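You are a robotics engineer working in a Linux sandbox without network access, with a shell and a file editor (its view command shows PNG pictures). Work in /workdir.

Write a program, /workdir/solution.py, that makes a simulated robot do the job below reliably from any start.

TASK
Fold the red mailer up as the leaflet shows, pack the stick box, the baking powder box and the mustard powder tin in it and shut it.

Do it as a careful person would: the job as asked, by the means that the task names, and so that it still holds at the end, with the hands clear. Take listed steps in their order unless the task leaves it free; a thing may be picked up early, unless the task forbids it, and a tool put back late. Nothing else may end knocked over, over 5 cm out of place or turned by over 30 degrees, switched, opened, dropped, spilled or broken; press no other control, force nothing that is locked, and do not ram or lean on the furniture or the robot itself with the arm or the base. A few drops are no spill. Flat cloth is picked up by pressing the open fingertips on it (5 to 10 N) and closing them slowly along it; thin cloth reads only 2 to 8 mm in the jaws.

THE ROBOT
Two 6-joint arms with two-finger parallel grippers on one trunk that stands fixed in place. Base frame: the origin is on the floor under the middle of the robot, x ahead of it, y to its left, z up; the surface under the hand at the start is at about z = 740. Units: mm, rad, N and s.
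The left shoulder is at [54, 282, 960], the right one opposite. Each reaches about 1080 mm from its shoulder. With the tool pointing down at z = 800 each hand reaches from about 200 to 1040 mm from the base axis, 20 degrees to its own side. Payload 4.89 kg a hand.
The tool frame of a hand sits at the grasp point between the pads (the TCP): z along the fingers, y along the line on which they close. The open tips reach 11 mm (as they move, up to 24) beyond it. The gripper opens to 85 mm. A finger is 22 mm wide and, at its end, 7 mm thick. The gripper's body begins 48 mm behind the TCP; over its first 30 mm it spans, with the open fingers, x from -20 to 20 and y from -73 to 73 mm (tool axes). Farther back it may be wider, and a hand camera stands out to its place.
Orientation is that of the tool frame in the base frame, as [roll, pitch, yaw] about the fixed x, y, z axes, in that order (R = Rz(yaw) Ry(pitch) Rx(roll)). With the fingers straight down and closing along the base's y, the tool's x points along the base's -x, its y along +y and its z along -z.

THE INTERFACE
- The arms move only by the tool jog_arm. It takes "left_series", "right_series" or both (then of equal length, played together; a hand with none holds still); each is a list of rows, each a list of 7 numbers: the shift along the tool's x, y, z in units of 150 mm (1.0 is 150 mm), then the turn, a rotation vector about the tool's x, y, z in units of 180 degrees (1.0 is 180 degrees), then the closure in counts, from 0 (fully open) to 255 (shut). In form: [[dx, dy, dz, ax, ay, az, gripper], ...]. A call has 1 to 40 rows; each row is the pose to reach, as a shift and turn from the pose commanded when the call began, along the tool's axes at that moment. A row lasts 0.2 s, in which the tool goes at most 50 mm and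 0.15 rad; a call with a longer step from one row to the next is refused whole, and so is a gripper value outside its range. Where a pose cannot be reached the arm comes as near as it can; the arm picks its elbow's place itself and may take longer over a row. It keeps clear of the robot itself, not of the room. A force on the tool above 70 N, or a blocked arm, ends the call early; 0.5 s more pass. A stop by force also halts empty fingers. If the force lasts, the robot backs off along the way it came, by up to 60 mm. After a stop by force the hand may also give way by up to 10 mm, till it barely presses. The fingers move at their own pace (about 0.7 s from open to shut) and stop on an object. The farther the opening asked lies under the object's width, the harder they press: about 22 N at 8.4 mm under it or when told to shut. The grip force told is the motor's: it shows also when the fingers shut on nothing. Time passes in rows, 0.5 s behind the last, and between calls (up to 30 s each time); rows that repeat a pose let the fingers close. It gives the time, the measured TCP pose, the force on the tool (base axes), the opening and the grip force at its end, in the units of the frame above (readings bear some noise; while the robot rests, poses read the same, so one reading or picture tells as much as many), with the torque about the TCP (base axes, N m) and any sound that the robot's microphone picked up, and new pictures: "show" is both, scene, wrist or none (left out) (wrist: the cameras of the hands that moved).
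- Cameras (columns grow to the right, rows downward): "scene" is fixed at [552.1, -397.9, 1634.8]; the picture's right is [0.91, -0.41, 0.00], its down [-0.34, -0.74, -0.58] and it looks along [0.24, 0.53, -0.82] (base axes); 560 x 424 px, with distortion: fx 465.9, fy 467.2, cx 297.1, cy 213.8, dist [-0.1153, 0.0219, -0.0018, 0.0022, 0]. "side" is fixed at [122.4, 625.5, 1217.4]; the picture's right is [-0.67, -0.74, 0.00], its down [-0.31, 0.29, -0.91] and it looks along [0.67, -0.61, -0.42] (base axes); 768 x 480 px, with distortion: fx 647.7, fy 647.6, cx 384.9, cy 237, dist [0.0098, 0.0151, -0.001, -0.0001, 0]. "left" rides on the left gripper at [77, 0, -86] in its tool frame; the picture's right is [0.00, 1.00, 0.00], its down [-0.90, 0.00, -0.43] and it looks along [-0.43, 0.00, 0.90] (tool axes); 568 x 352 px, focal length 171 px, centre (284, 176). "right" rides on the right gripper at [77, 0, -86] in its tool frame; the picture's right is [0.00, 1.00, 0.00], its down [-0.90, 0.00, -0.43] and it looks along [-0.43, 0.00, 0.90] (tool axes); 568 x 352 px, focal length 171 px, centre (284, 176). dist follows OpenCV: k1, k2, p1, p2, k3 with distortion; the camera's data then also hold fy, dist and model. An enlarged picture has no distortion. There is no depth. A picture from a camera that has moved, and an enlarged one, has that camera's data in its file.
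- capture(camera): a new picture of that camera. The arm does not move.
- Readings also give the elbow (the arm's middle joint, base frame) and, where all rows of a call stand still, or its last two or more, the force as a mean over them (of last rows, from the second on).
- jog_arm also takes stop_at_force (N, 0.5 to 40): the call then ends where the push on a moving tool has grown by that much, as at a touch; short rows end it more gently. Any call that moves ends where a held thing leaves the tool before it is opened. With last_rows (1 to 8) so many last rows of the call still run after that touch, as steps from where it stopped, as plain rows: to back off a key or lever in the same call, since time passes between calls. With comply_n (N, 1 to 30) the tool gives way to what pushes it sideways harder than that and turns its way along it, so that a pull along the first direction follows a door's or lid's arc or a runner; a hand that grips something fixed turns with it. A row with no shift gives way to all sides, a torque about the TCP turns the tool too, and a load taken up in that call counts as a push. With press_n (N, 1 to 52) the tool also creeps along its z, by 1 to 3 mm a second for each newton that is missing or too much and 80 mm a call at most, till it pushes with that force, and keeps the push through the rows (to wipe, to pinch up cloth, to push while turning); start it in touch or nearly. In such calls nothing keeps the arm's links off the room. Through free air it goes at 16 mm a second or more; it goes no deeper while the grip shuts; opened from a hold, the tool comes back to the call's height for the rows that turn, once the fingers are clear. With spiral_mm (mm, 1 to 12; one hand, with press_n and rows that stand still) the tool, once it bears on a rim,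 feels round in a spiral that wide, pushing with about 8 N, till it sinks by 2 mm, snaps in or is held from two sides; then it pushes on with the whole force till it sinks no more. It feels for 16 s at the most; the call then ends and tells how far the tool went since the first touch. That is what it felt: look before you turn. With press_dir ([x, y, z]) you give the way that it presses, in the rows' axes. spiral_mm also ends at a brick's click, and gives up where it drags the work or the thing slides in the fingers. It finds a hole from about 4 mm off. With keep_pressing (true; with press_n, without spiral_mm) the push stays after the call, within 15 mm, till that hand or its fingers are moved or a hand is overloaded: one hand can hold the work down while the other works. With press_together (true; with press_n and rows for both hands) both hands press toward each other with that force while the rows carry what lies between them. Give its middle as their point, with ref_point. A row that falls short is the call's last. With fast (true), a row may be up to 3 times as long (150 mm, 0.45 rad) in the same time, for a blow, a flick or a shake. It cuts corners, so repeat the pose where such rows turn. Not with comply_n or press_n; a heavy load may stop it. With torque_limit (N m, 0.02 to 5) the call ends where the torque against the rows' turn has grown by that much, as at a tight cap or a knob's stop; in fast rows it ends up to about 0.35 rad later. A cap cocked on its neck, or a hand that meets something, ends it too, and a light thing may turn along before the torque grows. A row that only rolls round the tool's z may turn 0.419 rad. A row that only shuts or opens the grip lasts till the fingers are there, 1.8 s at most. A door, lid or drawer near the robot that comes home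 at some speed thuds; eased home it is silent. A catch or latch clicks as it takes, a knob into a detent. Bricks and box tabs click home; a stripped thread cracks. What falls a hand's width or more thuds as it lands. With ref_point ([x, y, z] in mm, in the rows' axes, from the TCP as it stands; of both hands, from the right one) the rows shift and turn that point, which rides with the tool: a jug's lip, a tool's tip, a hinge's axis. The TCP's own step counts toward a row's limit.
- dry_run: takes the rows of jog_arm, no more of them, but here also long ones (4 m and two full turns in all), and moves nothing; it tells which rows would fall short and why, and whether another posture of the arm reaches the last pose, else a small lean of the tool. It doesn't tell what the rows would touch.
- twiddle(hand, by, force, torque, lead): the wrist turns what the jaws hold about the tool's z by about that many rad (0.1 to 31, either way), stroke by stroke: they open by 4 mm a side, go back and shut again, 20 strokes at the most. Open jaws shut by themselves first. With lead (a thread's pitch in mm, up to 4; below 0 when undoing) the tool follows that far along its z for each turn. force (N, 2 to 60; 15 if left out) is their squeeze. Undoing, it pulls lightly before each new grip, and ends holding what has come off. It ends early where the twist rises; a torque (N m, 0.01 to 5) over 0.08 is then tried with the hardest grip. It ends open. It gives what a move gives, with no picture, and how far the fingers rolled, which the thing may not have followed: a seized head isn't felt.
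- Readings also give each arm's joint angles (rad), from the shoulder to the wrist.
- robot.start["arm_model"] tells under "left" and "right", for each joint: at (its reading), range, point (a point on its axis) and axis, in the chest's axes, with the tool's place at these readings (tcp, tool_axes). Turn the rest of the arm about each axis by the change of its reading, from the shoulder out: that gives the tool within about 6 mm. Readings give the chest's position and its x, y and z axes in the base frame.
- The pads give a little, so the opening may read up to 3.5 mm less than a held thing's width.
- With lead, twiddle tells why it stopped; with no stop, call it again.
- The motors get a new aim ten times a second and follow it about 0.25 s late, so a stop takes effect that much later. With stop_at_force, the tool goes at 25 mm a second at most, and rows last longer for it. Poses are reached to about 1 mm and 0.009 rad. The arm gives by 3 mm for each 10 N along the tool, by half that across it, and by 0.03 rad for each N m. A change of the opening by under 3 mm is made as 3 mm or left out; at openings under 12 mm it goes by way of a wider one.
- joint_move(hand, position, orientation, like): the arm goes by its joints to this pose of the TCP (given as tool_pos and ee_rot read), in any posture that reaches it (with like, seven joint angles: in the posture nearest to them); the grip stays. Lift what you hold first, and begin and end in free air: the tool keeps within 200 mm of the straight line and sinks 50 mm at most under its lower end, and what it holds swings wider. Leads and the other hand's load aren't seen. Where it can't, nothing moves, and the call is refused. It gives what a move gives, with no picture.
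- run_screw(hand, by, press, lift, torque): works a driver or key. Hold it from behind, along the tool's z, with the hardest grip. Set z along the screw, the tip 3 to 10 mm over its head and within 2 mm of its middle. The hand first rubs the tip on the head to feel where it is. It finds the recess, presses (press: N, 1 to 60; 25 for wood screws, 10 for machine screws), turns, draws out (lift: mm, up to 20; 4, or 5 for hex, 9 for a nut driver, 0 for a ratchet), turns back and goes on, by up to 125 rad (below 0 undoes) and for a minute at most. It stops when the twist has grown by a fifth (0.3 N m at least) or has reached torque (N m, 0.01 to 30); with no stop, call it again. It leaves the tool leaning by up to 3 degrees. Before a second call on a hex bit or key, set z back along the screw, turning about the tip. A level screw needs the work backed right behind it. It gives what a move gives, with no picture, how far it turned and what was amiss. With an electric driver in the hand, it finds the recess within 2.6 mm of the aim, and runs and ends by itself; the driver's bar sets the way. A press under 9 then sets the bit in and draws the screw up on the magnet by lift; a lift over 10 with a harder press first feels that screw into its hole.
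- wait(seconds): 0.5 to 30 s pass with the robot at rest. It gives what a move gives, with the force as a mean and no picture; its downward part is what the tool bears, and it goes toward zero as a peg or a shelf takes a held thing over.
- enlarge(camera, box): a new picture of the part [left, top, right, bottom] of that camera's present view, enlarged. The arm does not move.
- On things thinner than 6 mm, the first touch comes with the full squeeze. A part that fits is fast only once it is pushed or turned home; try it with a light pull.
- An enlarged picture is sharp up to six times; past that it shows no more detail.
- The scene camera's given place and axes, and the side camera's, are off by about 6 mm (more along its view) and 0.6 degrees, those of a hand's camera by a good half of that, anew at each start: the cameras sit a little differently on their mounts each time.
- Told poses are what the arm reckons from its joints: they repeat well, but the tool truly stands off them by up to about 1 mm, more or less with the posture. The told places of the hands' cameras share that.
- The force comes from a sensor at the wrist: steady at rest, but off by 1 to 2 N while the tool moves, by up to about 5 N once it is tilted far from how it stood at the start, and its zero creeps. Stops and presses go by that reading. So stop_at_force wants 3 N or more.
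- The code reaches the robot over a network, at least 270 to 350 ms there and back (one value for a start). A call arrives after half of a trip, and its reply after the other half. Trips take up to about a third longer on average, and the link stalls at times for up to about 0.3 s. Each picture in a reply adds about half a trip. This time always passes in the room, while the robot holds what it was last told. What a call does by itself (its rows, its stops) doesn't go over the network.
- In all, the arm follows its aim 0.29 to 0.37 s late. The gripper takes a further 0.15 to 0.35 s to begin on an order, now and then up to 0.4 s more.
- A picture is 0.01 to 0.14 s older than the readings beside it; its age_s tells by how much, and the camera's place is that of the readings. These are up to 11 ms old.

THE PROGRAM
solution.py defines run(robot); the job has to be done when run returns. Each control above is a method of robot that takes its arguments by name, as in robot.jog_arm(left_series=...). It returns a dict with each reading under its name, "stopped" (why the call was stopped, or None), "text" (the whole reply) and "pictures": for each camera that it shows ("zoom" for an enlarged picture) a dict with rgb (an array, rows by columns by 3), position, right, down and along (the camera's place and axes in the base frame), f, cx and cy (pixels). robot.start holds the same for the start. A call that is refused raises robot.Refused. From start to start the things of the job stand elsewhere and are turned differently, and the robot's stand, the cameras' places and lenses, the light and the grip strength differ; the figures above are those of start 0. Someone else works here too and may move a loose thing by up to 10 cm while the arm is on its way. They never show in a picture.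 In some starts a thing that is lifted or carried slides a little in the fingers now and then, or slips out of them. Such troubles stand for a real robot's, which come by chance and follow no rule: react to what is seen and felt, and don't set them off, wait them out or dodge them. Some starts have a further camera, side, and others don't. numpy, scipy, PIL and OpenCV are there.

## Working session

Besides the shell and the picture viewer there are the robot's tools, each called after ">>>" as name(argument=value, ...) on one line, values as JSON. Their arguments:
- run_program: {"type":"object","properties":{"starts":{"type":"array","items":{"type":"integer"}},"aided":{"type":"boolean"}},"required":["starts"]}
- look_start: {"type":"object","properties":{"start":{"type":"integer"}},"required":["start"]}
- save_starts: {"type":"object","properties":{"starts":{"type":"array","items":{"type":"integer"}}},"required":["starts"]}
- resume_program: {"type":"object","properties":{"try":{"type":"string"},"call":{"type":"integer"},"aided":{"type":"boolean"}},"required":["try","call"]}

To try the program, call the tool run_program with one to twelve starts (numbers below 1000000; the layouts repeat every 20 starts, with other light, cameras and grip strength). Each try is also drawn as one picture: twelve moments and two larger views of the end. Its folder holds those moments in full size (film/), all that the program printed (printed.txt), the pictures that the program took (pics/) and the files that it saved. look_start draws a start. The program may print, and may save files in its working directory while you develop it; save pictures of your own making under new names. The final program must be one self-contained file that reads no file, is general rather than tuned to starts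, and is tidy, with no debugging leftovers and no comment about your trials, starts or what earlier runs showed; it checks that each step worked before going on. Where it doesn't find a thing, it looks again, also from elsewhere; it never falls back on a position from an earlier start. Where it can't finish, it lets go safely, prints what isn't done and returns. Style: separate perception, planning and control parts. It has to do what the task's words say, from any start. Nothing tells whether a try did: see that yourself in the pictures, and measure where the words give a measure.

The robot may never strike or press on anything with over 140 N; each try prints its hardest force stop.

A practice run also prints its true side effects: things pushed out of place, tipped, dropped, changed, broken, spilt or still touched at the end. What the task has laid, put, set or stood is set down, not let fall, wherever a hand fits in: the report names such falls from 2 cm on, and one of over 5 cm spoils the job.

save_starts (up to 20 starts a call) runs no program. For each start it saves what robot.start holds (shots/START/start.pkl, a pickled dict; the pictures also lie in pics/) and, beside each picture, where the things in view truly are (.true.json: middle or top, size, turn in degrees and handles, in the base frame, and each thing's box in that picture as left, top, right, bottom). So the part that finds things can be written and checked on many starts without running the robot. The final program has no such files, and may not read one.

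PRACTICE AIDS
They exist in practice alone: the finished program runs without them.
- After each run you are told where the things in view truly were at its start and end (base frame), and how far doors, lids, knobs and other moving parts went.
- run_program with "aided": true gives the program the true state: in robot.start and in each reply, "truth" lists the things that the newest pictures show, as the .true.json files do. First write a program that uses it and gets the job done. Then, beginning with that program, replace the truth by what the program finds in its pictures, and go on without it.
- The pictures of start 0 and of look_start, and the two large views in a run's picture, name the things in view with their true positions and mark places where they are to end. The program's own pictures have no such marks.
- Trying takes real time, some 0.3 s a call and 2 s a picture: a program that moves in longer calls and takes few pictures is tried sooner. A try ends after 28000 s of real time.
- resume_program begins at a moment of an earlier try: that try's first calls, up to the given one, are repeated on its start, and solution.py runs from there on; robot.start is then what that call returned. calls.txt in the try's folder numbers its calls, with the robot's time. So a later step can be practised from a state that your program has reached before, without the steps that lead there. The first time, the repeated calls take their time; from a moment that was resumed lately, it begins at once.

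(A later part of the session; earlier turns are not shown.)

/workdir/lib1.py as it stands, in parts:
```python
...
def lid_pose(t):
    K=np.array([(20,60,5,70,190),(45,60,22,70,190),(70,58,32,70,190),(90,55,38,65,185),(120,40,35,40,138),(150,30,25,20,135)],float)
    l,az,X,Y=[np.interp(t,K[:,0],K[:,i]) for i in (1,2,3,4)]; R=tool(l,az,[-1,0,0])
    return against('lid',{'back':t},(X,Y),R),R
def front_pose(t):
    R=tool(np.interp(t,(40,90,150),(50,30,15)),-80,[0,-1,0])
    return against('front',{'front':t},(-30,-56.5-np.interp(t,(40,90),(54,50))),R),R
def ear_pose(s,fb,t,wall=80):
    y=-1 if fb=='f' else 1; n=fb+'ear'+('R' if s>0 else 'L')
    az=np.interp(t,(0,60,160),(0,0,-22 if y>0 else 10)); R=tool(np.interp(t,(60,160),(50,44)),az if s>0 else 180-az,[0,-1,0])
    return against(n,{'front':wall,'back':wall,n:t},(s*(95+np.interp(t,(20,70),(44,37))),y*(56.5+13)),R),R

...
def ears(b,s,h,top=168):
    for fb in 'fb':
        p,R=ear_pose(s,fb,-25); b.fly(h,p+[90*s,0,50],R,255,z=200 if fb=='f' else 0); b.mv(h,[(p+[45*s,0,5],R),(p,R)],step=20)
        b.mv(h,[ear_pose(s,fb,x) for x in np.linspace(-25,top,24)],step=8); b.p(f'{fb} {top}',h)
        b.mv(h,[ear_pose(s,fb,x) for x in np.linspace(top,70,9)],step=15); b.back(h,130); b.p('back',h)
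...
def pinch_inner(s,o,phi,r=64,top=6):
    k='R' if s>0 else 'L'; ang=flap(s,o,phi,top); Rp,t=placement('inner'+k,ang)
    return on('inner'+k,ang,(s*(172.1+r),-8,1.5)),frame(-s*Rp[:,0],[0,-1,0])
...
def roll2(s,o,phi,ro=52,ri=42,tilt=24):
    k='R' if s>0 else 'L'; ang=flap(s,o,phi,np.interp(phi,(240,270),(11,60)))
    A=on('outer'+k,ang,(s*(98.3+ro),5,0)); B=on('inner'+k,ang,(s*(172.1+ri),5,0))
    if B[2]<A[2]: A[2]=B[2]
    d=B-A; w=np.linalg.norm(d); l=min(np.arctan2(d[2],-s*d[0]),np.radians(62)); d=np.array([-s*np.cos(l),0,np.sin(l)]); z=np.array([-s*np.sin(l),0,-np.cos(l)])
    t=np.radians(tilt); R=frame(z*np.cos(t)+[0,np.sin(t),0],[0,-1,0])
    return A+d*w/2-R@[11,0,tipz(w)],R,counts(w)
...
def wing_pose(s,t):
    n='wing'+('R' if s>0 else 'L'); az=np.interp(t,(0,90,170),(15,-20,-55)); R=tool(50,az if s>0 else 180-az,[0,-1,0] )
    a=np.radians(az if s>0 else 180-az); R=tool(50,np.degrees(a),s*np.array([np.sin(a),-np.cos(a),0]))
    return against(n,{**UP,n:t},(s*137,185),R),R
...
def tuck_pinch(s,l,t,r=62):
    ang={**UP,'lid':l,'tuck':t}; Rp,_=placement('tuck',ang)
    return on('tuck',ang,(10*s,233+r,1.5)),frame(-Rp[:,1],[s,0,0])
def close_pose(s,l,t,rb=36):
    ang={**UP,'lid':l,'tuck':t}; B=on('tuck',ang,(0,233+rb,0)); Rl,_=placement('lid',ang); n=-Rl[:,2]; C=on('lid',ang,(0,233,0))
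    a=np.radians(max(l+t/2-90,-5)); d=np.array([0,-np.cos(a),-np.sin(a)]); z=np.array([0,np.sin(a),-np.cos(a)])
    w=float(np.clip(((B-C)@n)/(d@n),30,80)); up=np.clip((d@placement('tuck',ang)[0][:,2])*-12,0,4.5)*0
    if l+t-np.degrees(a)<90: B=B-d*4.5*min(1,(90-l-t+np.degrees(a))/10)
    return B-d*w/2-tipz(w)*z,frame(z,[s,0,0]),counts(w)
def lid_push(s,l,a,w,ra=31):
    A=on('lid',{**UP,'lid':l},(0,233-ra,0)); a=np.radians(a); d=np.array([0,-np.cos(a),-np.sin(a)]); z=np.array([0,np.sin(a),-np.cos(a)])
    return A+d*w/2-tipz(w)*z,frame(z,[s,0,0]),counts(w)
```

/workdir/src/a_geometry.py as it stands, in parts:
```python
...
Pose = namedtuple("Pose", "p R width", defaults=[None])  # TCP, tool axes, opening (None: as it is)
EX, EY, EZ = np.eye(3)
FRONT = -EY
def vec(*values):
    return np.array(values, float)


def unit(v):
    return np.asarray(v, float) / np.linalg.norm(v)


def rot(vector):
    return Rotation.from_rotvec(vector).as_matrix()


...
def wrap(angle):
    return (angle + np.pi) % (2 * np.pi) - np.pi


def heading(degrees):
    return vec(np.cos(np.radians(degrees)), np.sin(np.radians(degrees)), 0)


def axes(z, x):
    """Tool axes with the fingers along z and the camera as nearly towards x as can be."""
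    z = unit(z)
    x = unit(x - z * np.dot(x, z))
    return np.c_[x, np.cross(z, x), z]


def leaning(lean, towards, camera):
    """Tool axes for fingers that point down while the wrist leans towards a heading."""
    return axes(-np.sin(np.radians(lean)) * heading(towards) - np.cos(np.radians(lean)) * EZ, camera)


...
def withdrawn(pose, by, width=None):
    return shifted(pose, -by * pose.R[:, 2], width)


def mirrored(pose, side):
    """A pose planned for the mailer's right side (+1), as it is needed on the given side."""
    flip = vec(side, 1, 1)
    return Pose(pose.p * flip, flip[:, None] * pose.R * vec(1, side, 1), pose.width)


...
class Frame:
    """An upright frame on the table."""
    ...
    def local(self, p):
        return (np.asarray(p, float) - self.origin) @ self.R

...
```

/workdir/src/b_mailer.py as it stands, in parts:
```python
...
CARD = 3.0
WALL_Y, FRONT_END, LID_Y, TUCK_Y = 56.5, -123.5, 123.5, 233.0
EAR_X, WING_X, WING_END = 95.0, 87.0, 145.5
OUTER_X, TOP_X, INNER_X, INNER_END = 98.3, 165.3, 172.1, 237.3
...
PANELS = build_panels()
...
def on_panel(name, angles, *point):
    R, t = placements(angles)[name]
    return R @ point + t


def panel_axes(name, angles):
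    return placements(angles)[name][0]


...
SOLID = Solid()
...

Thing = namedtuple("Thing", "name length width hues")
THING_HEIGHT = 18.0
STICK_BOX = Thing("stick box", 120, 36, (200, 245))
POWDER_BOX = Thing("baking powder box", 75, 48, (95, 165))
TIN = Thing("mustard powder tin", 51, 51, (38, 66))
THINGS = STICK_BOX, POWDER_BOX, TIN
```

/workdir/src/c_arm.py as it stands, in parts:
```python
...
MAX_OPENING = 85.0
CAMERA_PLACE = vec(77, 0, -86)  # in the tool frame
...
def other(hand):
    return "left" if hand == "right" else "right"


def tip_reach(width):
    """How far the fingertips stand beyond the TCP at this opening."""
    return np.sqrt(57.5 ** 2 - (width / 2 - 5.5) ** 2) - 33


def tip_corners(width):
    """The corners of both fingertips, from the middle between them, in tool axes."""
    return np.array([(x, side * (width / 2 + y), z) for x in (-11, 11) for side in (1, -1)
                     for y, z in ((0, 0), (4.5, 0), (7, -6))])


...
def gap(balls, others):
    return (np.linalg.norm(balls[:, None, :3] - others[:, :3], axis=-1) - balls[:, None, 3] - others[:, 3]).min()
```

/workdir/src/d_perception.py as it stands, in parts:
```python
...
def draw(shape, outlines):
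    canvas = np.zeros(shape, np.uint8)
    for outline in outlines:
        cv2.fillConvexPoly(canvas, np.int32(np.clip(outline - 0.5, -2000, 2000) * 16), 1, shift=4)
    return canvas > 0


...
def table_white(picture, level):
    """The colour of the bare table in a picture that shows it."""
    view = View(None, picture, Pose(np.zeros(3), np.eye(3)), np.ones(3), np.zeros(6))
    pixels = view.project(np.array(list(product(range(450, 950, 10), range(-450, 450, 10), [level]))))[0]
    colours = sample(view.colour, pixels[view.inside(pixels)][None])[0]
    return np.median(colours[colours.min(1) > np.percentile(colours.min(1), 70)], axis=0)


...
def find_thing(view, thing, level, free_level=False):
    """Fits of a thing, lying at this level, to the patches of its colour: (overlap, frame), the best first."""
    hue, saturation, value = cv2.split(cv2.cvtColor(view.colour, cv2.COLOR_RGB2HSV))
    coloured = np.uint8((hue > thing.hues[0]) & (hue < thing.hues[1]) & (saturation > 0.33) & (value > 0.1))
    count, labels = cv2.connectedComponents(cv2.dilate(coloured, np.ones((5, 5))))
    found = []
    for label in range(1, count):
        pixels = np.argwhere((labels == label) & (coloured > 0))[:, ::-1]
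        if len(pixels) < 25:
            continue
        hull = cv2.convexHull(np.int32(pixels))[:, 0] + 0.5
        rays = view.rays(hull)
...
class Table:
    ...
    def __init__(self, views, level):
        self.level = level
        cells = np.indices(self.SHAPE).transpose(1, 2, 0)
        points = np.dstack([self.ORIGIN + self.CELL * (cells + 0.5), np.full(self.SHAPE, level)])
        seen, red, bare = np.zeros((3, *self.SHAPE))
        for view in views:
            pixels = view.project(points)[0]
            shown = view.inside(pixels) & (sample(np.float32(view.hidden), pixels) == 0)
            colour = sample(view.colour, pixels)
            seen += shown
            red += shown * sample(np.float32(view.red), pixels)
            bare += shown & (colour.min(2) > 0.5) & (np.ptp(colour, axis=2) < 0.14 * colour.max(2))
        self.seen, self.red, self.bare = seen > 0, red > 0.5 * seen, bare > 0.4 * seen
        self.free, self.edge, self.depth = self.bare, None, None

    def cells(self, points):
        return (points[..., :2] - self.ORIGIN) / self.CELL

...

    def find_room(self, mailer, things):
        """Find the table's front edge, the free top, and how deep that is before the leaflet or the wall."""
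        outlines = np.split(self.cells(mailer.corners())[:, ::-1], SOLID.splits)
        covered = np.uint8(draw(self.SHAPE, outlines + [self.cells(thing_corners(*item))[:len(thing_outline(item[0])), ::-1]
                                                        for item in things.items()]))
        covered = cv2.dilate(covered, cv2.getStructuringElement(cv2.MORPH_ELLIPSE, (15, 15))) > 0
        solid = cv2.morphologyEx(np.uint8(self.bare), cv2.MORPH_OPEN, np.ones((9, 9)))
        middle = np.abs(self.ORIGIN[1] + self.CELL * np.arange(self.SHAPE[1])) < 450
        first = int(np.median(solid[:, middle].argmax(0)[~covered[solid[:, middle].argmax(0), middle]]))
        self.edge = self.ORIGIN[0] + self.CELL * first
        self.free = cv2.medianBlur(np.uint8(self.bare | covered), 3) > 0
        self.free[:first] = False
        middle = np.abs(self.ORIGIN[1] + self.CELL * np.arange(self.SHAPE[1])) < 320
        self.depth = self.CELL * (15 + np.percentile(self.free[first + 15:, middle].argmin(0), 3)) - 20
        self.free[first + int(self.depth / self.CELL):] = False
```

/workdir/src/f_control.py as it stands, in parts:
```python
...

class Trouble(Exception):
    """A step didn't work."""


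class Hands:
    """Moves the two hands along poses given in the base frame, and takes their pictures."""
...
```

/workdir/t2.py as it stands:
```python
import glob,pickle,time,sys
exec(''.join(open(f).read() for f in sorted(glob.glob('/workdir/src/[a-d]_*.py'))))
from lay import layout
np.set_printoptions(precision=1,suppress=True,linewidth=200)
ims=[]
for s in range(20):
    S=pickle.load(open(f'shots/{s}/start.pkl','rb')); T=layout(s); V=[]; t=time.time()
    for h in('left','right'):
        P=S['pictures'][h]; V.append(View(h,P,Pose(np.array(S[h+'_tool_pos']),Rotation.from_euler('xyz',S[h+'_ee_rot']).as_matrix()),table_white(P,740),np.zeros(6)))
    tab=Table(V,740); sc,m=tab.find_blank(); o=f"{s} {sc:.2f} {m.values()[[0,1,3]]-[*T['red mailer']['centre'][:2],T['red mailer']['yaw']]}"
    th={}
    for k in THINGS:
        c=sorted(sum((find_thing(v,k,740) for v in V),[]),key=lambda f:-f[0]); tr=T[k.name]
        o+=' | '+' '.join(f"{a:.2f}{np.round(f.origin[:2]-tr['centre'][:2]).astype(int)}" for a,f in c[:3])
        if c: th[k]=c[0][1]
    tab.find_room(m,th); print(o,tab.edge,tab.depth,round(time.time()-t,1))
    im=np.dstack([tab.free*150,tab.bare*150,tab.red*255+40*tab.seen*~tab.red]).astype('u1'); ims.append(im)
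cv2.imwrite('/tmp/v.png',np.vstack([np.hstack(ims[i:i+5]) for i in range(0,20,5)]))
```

View /tmp/v.png

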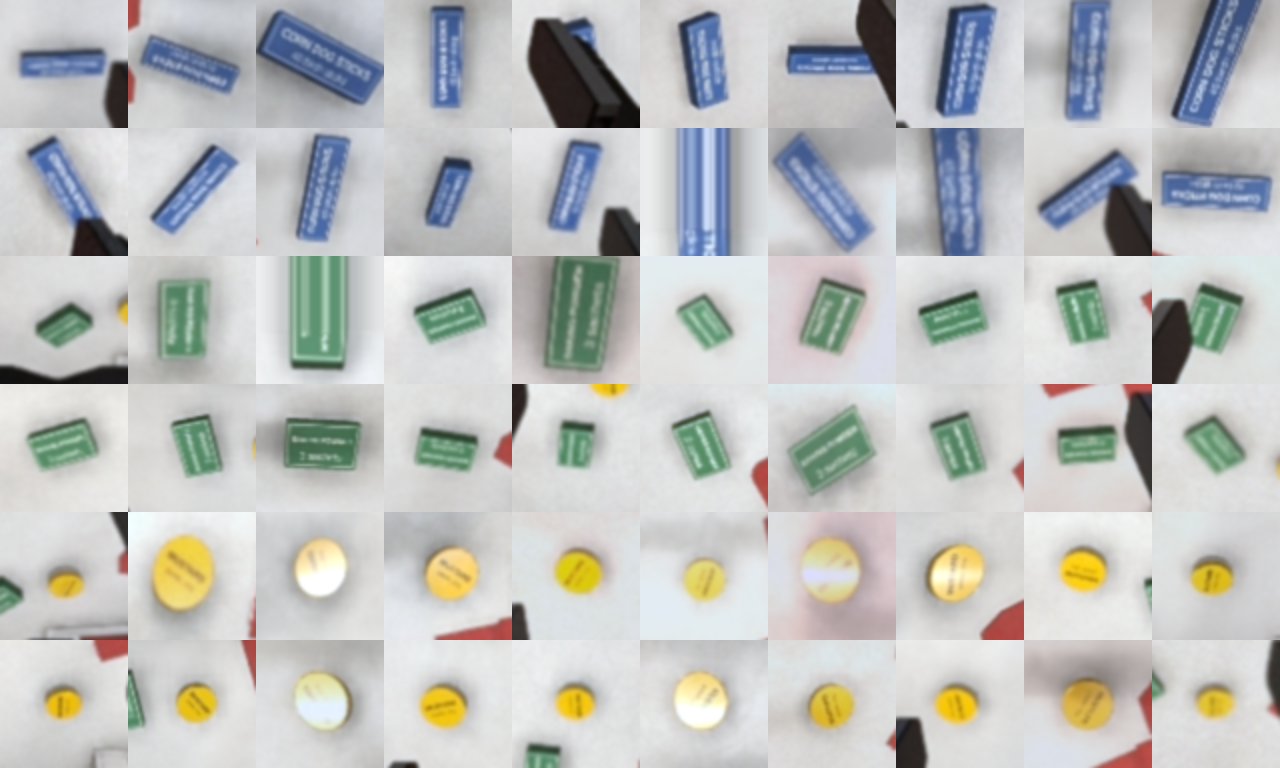

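```bash
cd /workdir && python3 - <<'E'
s=open('src/b_mailer.py').read()
s=s.replace('"name length width hues")','"name length width hues saturation")').replace("(200, 245))","(205, 240), 0.2)").replace("(95, 165))","(105, 160), 0.16)").replace("(38, 66))","(36, 66), 0.28)")
open('src/b_mailer.py','w').write(s)
s=open('src/d_perception.py').read()
s=s.replace("(saturation > 0.33) & (value > 0.1))","(saturation > thing.saturation) & (value * saturation > 0.05))")
s=s.replace('''    return np.median(colours[colours.min(1) > np.percentile(colours.min(1), 70)], axis=0)
''','''    bright = colours[colours.min(1) >= np.percentile(colours.min(1), 50)]
    unclipped = bright[bright.max(1) <= max(245, np.percentile(bright.max(1), 10))]
    return unit(np.median(unclipped, axis=0)) * np.linalg.norm(np.median(bright, axis=0))
''')
s=s.replace("bare += shown & (colour.min(2) > 0.5) & (np.ptp(colour, axis=2) < 0.14 * colour.max(2))","bare += shown & (colour.min(2) > 0.5) & (np.ptp(colour, axis=2) < 0.16 * colour.max(2))")
a=s.index("        self.free, self.edge, self.depth = self.bare"); b=s.index("    def cells(self")
s=s[:a]+'''        top = cv2.morphologyEx(np.uint8(self.bare | self.red), cv2.MORPH_CLOSE, np.ones((3, 3)))
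        count, labels, sizes, _ = cv2.connectedComponentsWithStats(cv2.morphologyEx(top, cv2.MORPH_OPEN, np.ones((9, 9))))
        if count < 2:
            raise Trouble("the table is not to be seen")
        top = labels == 1 + sizes[1:, cv2.CC_STAT_AREA].argmax()
        xs, ys = points[:, 0, 0], points[0, :, 1]
        self.front = np.median(xs[top.argmax(0)[top.any(0)]])
        near = top[(xs > self.front + 40) & (xs < self.front + 400)]
        self.right, self.left = np.median(ys[near.argmax(1)]), np.median(ys[::-1][near[:, ::-1].argmax(1)])
        self.back = np.median(xs[::-1][top[::-1].argmax(0)[top.any(0)]])

    def holds(self, points, margin=0):
        return bool(np.all((points[..., :2] > (self.front + margin, self.right + margin))
                           & (points[..., :2] < (self.back - margin, self.left - margin))))

'''+s[b:]
s=s[:s.index("    def find_room(")]+'''    def find_leaflet(self, mailer):
        """End the usable top in front of the leaflet, which shows by its red drawings."""
        blank = np.uint8(draw(self.SHAPE, np.split(self.cells(mailer.corners())[:, ::-1], SOLID.splits)))
        drawings = cv2.erode(np.uint8(self.red), np.ones((3, 3))) > cv2.dilate(blank, np.ones((11, 11)))
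        places = self.ORIGIN + self.CELL * np.argwhere(drawings)
        places = places[(places[:, 0] > self.front + 300) & (places[:, 1] > self.right + 50) & (places[:, 1] < self.left - 50)]
        self.back = min([self.back, *(places[:, 0] - 50)])


'''
open('src/d_perception.py','w').write(s)
s=open('src/f_control.py').read()
t='''class Trouble(Exception):
    """A step didn't work."""


'''
s=s.replace(t,''); open('src/f_control.py','w').write(s)
s=open('src/a_geometry.py').read()
s=s.replace('''Rotation

# ====''','''Rotation


'''+t+'# ====',1); open('src/a_geometry.py','w').write(s)
s=open('t2.py').read()
s=s.replace("c=sorted(sum((find_thing(v,k,740) for v in V),[]),key=lambda f:-f[0])","c=sorted([f for v in V for f in find_thing(v,k,740) if tab.holds(f[1].origin)],key=lambda f:-f[0])").replace("tab.find_room(m,th); print(o,tab.edge,tab.depth,round(time.time()-t,1))","bk=tab.back; tab.find_leaflet(m); print(o,tab.front,tab.right,tab.left,bk-tab.front,tab.back-tab.front)").replace("tab.free*150","tab.bare*150")
open('t2.py','w').write(s)
E
python3 t2.py
cat > src/e_planning.py <<'E'
# ======================================================================================
# Planning
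# ======================================================================================
# Poses on the mailer are planned in its frame and for its right side; mirrored() gives the left side's.

WING, FRONT_EAR, BACK_EAR, OUTER, TOP, INNER = ((name, 1) for name in ("wing", "front ear", "back ear", "outer", "top", "inner"))
WALLS_UP = {name: 90 for name in ("front", "back", FRONT_EAR, BACK_EAR, OUTER, TOP, INNER)}
DOWN = leaning(0, 0, -EX)


def sided(name, side):
    return name if isinstance(name, str) else (name[0], name[1] * side)


def fingertips_at(point, R, width=0):
    return Pose(point - tip_reach(width) * R[:, 2], R, width)


def standing(point, R, height, width=0):
    """The fingertips over a point, their lowest corner at this height."""
    return fingertips_at(vec(*point[:2], height - (tip_corners(width) @ R.T)[:, 2].min()), R, width)


def touching(name, angles, point, R):
    """The shut fingertips against the outside of a panel."""
    normal = -panel_axes(name, angles)[:, 2]
    return fingertips_at(on_panel(name, angles, *point, 0) - normal * (tip_corners(0) @ R.T @ normal).min(), R)


def gaze(target, R, distance):
    """The pose in which the hand's camera has a target clear of the open fingers."""
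    return Pose(target - R @ (distance * unit([-0.18, 0, 1]) + CAMERA_PLACE), R, MAX_OPENING)


LOOKOUTS = [gaze(vec(40, 50, 30), leaning(32, -25, FRONT), 350), gaze(vec(40, 30, 40), leaning(42, -60, -EX), 350),
            gaze(vec(40, 50, 30), leaning(25, -10, FRONT), 420)]

# A flat flap is pried up by friction on its cut edge, while the other hand presses on the anchor.
Flap = namedtuple("Flap", "name edge push lift most rest anchor press")
FRONT_FLAP = Flap("front", (25, FRONT_END), 22, 26, 120, 59, (15, 15), 45)
WING_FLAP = Flap(WING, (WING_END, 189), 14, 22, 105, 54, (30, 190), 40)
INNER_FLAP = Flap(INNER, (INNER_END, -10), 10, 22, 145, 72, (-18, 0), 40)


def flap_angles(flap, angle):
    return {TOP: min(angle / 2, 12), INNER: angle - min(angle / 2, 12)} if flap.name == INNER else {flap.name: angle}


def flap_point(flap, radius):
    """The point of a flap that lies in line with its edge point, this far from the crease."""
    panel, edge = PANELS[flap.name], vec(*flap.edge, 0)
    return (edge + (radius - (edge - (*panel.hinge, 0)) @ panel.outward) * panel.outward)[:2]


def prying(flap, camera):
    """The upright, shut fingers beside the edge; their way up with the edge; their way over and off the flap."""
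    outward = PANELS[flap.name].outward
    R = axes(-EZ, camera * outward)

    def beside(point):
        return fingertips_at(point + 11 * outward, R)

    rise = [beside(on_panel(flap.name, flap_angles(flap, angle), *flap.edge, 0) - sink * EZ)
            for angle, sink in ((30, 1), (40, 3), (50, 6), (60, 8), (70, 10), (80, 13))]
    over = [touching(flap.name, flap_angles(flap, angle), flap_point(flap, 50), R) for angle in np.linspace(92, flap.most, 4)]
    off = [beside(vec(*flap_point(flap, 45), height)) for height in (52, 110)]
    return beside(vec(*flap.edge, 0) + 5 * outward), rise, over, over[-2::-1] + off


def handle_grip(flap, camera):
    """The way down onto a raised flap, from above, ending where it is pinched upright."""
    outward = PANELS[flap.name].outward
    R = axes(-EZ, camera * np.cross(EZ, outward))
    height = 66 if flap is FRONT_FLAP else 58
    return [Pose(vec(*flap_point(flap, out), height + up), R, width)
            for out, up, width in ((17, 45, MAX_OPENING), (17, -14, MAX_OPENING), (6, -10, 50), (0, -4, 10))]


def room(balls, table):
    """How far these balls keep from the leaflet, which leans back from the end of the usable top."""
    return (table.back + 20 + 0.5 * (balls[:, 2] - table.level) - balls[:, 0] - balls[:, 3]).min()


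def plan_prying(arms, table, frame, flaps):
    """The flap, side, hand and hand postures with the most room for prying the blank as it lies."""
    best, most = None, 0
    for (flap, side), hand, camera in product(flaps, arms, (1, -1)):
        start, _, over, off = prying(flap, camera)
        poses = [frame.pose(mirrored(pose, side)) for pose in (start, over[-1], off[-1])]
        balls = np.vstack([arms[hand].balls(pose) for pose in poses])
        ease = min(room(balls, table), *map(arms[hand].margin, poses))
        if ease < 0 or not table.holds(frame.point(vec(side * flap.anchor[0], flap.anchor[1], 0)), 20):
            continue
        for lean, towards, turn in product((35, 45), range(0, 360, 20), (90, -90)):
            holding = standing(flap.anchor, leaning(lean, towards, heading(towards + turn)), 5)
            placed, arm = frame.pose(mirrored(holding, side)), arms[other(hand)]
            margin = min(arm.margin(placed), arm.margin(withdrawn(placed, 60)))
            if margin > 0:
                others = arm.balls(placed)
                score = min(ease, margin, room(others, table), gap(balls, others) + 10, 45)
                score *= (1.5 if flap is FRONT_FLAP else 1) * (1.1 if camera > 0 else 1) * (1.15 if lean == 35 else 1)
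                score *= 1 + min(gap(balls, others), 100) / 1000
                if score > most:
                    best, most = (flap, side, hand, camera, holding.R), score
    if best is None:
        raise Trouble("no flap can be reached with both hands")
    return best


def working_frame(table):
    """Where the mailer is folded: between the arms, the lid away from the robot and short of the leaflet."""
    return Frame((min(max(590, table.front + 90), table.back - 300), 0, table.level), -np.pi / 2)


def drag_frames(mailer, goal, table, turn, pull):
    """Frames that lead the blank to the goal, turning it about its middle and keeping it off the leaflet."""
    middle, corners = vec(0, 45, 0), mailer.frame.local(mailer.corners())
    a, b, frames = mailer.frame.point(middle), goal.point(middle), []
    for t in np.linspace(0, 1, 4 + int(abs(turn) / 0.1)):
        R = rot(EZ * (mailer.frame.yaw + t * turn))
        place = a + t * (b - a) - pull * np.sin(np.pi * t) * EX
        farthest = place[0] + ((corners - middle) @ R[0]).max()
        place[0] -= max(0, farthest - max(table.back, mailer.corners()[:, 0].max() - 200 * t))
        frames.append(Frame(place - R @ middle, mailer.frame.yaw + t * turn))
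    return frames


def plan_drag(arms, table, mailer, goal, flap, side):
    """The hand, its camera's side and the frames that take the blank farthest towards the goal by a raised flap."""
    shortest, best, most = wrap(goal.yaw - mailer.frame.yaw), None, 0
    turns = [shortest] + [shortest - 2 * np.pi * np.sign(shortest)] * bool(abs(shortest) > 2.4)
    for hand, camera, turn, pull in product(arms, (1, -1), turns, (0, 50, 100)):
        arm, way = arms[hand], [mirrored(pose, side) for pose in handle_grip(flap, camera)]
        frames, margins, spin = drag_frames(mailer, goal, table, turn, pull), [], arm.spin(mailer.frame.pose(way[-1]))
        for frame in frames:
            pose = frame.pose(way[-1])
            margin = min(arm.margin(pose), arm.margin(frame.pose(way[0])), room(arm.balls(pose), table))
            if margin < 0 or abs(arm.spin(pose) - spin) > 1 or not table.holds(frame.point(vec(0, 45, 0)), 50):
                break
            spin = arm.spin(pose)
            margins.append(margin)
        if len(margins) > 1:
            score = 1000 * len(margins) / len(frames) + min(*margins, 60) - pull / 10 - 5 * abs(turn)
            if score > most:
                best, most = (hand, camera, frames[:len(margins)]), score
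    if best is None:
        raise Trouble("the blank can't be drawn to the middle")
    return best


def wing_grip(back, wing, radius=25, width=0):
    """The fingers astride the raised wing, by which the lid and the back wall are lifted."""
    angles = {"back": back, WING: wing}
    R = panel_axes(WING, angles) @ axes(-EX, FRONT)
    return fingertips_at(on_panel(WING, angles, WING_X + radius, 189, CARD / 2), R, width)


def pushing_back_wall(angle):
    keys = np.array([(20, 60, 5, 70, 190), (45, 60, 22, 70, 190), (70, 58, 32, 70, 190),
                     (90, 55, 38, 65, 185), (120, 40, 35, 40, 138), (150, 30, 25, 20, 135)])
    lean, towards, x, y = (np.interp(angle, keys[:, 0], column) for column in keys.T[1:])
    return touching("lid", {"back": angle}, (x, y), leaning(lean, towards, -EX))


def pushing_front_wall(angle):
    R = leaning(np.interp(angle, (40, 90, 150), (50, 30, 15)), -80, FRONT)
    return touching("front", {"front": angle}, (-30, -WALL_Y - np.interp(angle, (40, 90), (54, 50))), R)


def pushing_ear(ear, angle):
    y = 1 if ear == BACK_EAR else -1
    R = leaning(np.interp(angle, (60, 160), (50, 44)), np.interp(angle, (60, 160), (0, -22 if y > 0 else 10)), FRONT)
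    point = EAR_X + np.interp(angle, (20, 70), (44, 37)), y * (WALL_Y + 13)
    return touching(ear, {"front": 80, "back": 80, ear: angle}, point, R)


def side_angles(outer, total, top):
    """The side's three creases, from the outer wall's angle and the inner wall's angle to the table."""
    return {OUTER: outer, TOP: top, INNER: total - outer - top}


def inner_wall_grip(outer, total, radius=64, width=0):
    angles = side_angles(outer, total, 6)
    R = axes(-panel_axes(INNER, angles)[:, 0], FRONT)
    return Pose(on_panel(INNER, angles, INNER_X + radius, -8, CARD / 2), R, width)


def rolling(outer, total):
    """One finger behind the outer wall and the other on the inner wall, which it rolls over the ears."""
    angles = side_angles(outer, total, np.interp(total, (240, 270), (11, 60)))
    a, b = on_panel(OUTER, angles, OUTER_X + 52, 5, 0), on_panel(INNER, angles, INNER_X + 42, 5, 0)
    a[2] = min(a[2], b[2])
    width, lean = np.linalg.norm(b - a), min(np.arctan2(b[2] - a[2], a[0] - b[0]), np.radians(62))
    R = axes(-vec(np.sin(lean), -np.tan(np.radians(24)), np.cos(lean)), FRONT)
    return fingertips_at(a + width / 2 * vec(-np.cos(lean), 0, np.sin(lean)) - 11 * R[:, 0], R, width)


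def locking(height, width):
    """The fingers down over the doubled wall, so that the palm can press its tabs home."""
    return standing((EAR_X, 12), rolling(90, 260).R, height, 12)._replace(width=width)


def over_ears(height):
    """The open fingertips over both ears of a side; pressing them down sets the front and back wall upright."""
    return fingertips_at(vec(OUTER_X, 4, height), leaning(14, -45, EX), 60)


def wall_grip(width):
    return standing((EAR_X, -18), leaning(25, -90, FRONT), 46, 10)._replace(width=width)


def pushing_wing(angle):
    towards = np.interp(angle, (0, 90, 170), (15, -20, -55))
    return touching(WING, {**WALLS_UP, WING: angle}, (137, 185), leaning(50, towards, heading(towards - 90)))


def tuck_grip(lid, tuck, radius=62, width=0):
    angles = {**WALLS_UP, "lid": lid, "tuck": tuck}
    return Pose(on_panel("tuck", angles, 10, TUCK_Y + radius, CARD / 2), axes(-panel_axes("tuck", angles)[:, 1], EX), width)


def lowering_lid(lid, tuck, radius):
    """One fingertip on the tuck flap, this far from its crease, and the other behind the lid."""
    angles = {**WALLS_UP, "lid": lid, "tuck": tuck}
    lean = max(lid + tuck / 2 - 90, -5)
    R = leaning(lean, -90, EX)
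    across, normal = np.cross(EX, R[:, 2]) * -1, -panel_axes("lid", angles)[:, 2]
    tip = on_panel("tuck", angles, 0, TUCK_Y + radius, 0)
    width = np.clip((tip - on_panel("lid", angles, 0, TUCK_Y, 0)) @ normal / (across @ normal), 30, 80)
    return fingertips_at(tip - across * (width / 2 + np.clip(0.45 * (90 - lid - tuck + lean), 0, 4.5)), R, width)


def tucking(lid, tuck, on_tuck, on_lid):
    """The fingertips on the tuck flap and on the lid, these distances from the crease between them."""
    angles = {**WALLS_UP, "lid": lid, "tuck": tuck}
    a, b = on_panel("lid", angles, 0, TUCK_Y - on_lid, 0), on_panel("tuck", angles, 0, TUCK_Y + on_tuck, 0)
    return fingertips_at((a + b) / 2, axes(np.cross(EX, b - a), EX), np.linalg.norm(b - a))


def pressing_lid(lid, width):
    """The rear fingertip on the lid and the other in front of the box."""
    R = leaning(12, -90, EX)
    return fingertips_at(on_panel("lid", {**WALLS_UP, "lid": lid}, 0, TUCK_Y - 40, 0) - np.cross(EX, R[:, 2]) * width / 2, R, width)


E
cat > t4.py <<'E'
import glob,pickle
N={}; exec(''.join(open(f).read() for f in sorted(glob.glob('/workdir/src/[a-e]_*.py'))),N)
exec(open('kin.py').read())
def cmp(n,a,b): print(n,np.round(a.p-b[0],1),np.round(np.abs(a.R-b[1]).max(),3),a.width,'' if len(b)<3 else (255-b[2])/3)
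cmp('back',N['pushing_back_wall'](100),lid_pose(100)); cmp('front',N['pushing_front_wall'](100),front_pose(100))
cmp('ear',N['pushing_ear'](N['BACK_EAR'],100),ear_pose(1,'b',100)); cmp('earL',N['mirrored'](N['pushing_ear'](N['FRONT_EAR'],100),-1),ear_pose(-1,'f',100))
cmp('inner',N['inner_wall_grip'](40,85),pinch_inner(1,40,85)); 
for a in ((45,138),(90,215),(90,260)): cmp('roll',N['rolling'](*a),roll2(1,*a))
cmp('wing',N['pushing_wing'](100),wing_pose(1,100)); cmp('tuck',N['tuck_grip'](-40,70),tuck_pinch(1,-40,70))
for a in ((-16,41,50),(14,85,48),(55,114,36)): cmp('close',N['lowering_lid'](*a),close_pose(1,*a))
cmp('push',N['pressing_lid'](85,60),lid_push(1,85,12,60,40))
E
python3 t4.py
```

```text
0 0.68 [ 4. -8.  1.] | 0.92[17 22] 0.87[4 2] 0.77[ 96 169] | 0.83[21  1] 0.77[  1 -11] | 0.82[ 12 -13] 0.75[18  3] 546.0 -550.0 710.0 696.0 480.0
1 0.76 [-1.  1.  1.] | 0.89[  2 -14] 0.86[ 1 -1] | 0.84[5 7] 0.79[  4 -10] | 0.96[ 1 -8] 0.78[5 9] 402.0 -538.0 698.0 836.0 420.0
2 0.71 [-6.  2. -2.] | 0.96[-2  2] |  | 0.79[0 3] 406.0 -630.0 606.0 752.0 412.0
3 0.82 [-3.  7. -1.] | 0.90[-3  5] 0.87[-1  2] | 0.95[-6  5] 0.84[-6  5] | 0.95[-2  3] 446.0 -618.0 602.0 676.0 464.0
4 0.82 [2. 2. 1.] |  | 0.86[1 2] 0.86[0 3] | 0.85[-1  3] 0.71[3 5] 498.0 -670.0 566.0 628.0 444.0
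5 0.84 [2. 2. 1.] | 0.93[-4  4] 0.90[-2  2] | 0.85[2 7] 0.79[11  4] | 0.85[4 2] 0.77[3 7] 354.0 -674.0 558.0 816.0 420.0
6 0.80 [-1.  3.  1.] | 0.90[-9  5] 0.89[ 1 11] | 0.87[0 0] 0.86[-5 11] | 0.91[ 0 -6] 546.0 -630.0 602.0 672.0 516.0
7 0.92 [ 3. -6.  1.] | 0.96[1 5] | 0.92[  2 -16] 0.91[ 0 -7] | 0.94[-1 -5] 0.78[ -1 -10] 546.0 -638.0 614.0 700.0 488.0
8 0.85 [-1. -6. -1.] | 0.91[ 0 -2] | 0.83[ 0 -9] 0.80[-6 -2] | 0.88[-4 -3] 0.85[  3 -33] 446.0 -726.0 510.0 700.0 460.0
9 0.77 [-4.  1. -2.] | 0.88[-3 -2] | 0.93[ 3 -6] 0.86[-11   6] | 0.81[ 8 -4] 0.74[-10   9] 398.0 -734.0 498.0 616.0 452.0
10 0.84 [-1.  1. -1.] | 1.00[ 137 -389] 0.91[-7  3] 0.85[-1  1] | 0.84[-2  1] 0.83[-1 -1] | 0.81[-1  0] 0.77[-3  0] 494.0 -726.0 510.0 684.0 472.0
11 0.85 [-3. -2. -2.] | 0.91[2 3] 0.66[38  3] | 0.88[ 1 -2] 0.86[1 9] | 0.89[0 7] 0.80[ 3 -6] 398.0 -614.0 610.0 690.0 492.0
12 0.86 [-2.  2.  0.] | 0.93[0 3] 0.92[-6 -9] | 0.89[-3  6] 0.86[-1  4] |  450.0 -618.0 614.0 684.0 472.0
13 0.77 [ 5.  1. -1.] | 0.89[10  4] 0.89[12  2] | 0.87[  8 -12] 0.86[ 7 -1] | 0.93[ 13 -35] 0.92[ 7 -5] 498.0 -534.0 710.0 676.0 496.0
14 0.79 [ 1. -3. -2.] | 0.86[-1 -4] 0.85[ 0 -2] | 0.91[-9  9] 0.78[0 0] | 0.85[2 1] 546.0 -674.0 554.0 616.0 468.0
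15 0.89 [ 2.  1. -2.] | 0.98[4 0] | 0.81[ 4 -1] | 0.38[-4  3] 398.0 -578.0 654.0 700.0 460.0
16 0.83 [ 2. -2. -2.] | 0.91[ 6 -6] | 0.89[ 6 -4] 0.83[ 7 -1] | 0.91[4 0] 0.74[4 2] 358.0 -574.0 646.0 874.0 444.0
17 0.80 [ 2.  5. -1.] | 0.98[-1  7] 0.95[ 286 -833] 0.90[3 1] | 0.81[-2  9] 0.80[1 3] | 0.92[  3 -14] 0.90[ 2 -2] 450.0 -678.0 554.0 696.0 444.0
18 0.80 [ 1.  1. -2.] | 1.00[  88 -430] 0.90[3 0] 0.83[  3 -10] | 0.81[ 6 -4] 0.78[ 1 -2] | 0.94[2 0] 0.72[ 6 -5] 450.0 -674.0 554.0 632.0 464.0
19 0.76 [ 4.  0. -1.] | 0.94[1 1] 0.86[-3 -5] | 0.87[ 3 -7] 0.74[-3  3] | 0.77[-5 -1] 0.76[ 5 -8] 546.0 -678.0 566.0 712.0 456.0
back [ 0. -0. -0.] 0.0 0 
front [0. 0. 0.] 0.0 0 
ear [ 0. -0.  0.] 0.0 0 
earL [-0. -0.  0.] 0.0 0 
inner [ 0. -0. -0.] 0.0 0 
roll [-0. -0. -0.] 0.0 49.48372914584892 49.333333333333336
roll [ 0. -0.  0.] 0.0 38.06225168322469 38.0
roll [ 0. -0. -0.] 0.0 14.965574576357014 15.0
wing [ 0. -0.  0.] 0.0 0 
tuck [ 0. -0. -0.] 0.0 0 
close [-0. -0.  0.] 0.0 33.79173645404629 33.666666666666664
close [-0. -0.  0.] 0.0 52.02077797689527 52.0
close [ 0. -0.  0.] 0.0 41.73002222491819 41.666666666666664
push [ 0. -0.  0.] 0.0 60 60.0
```

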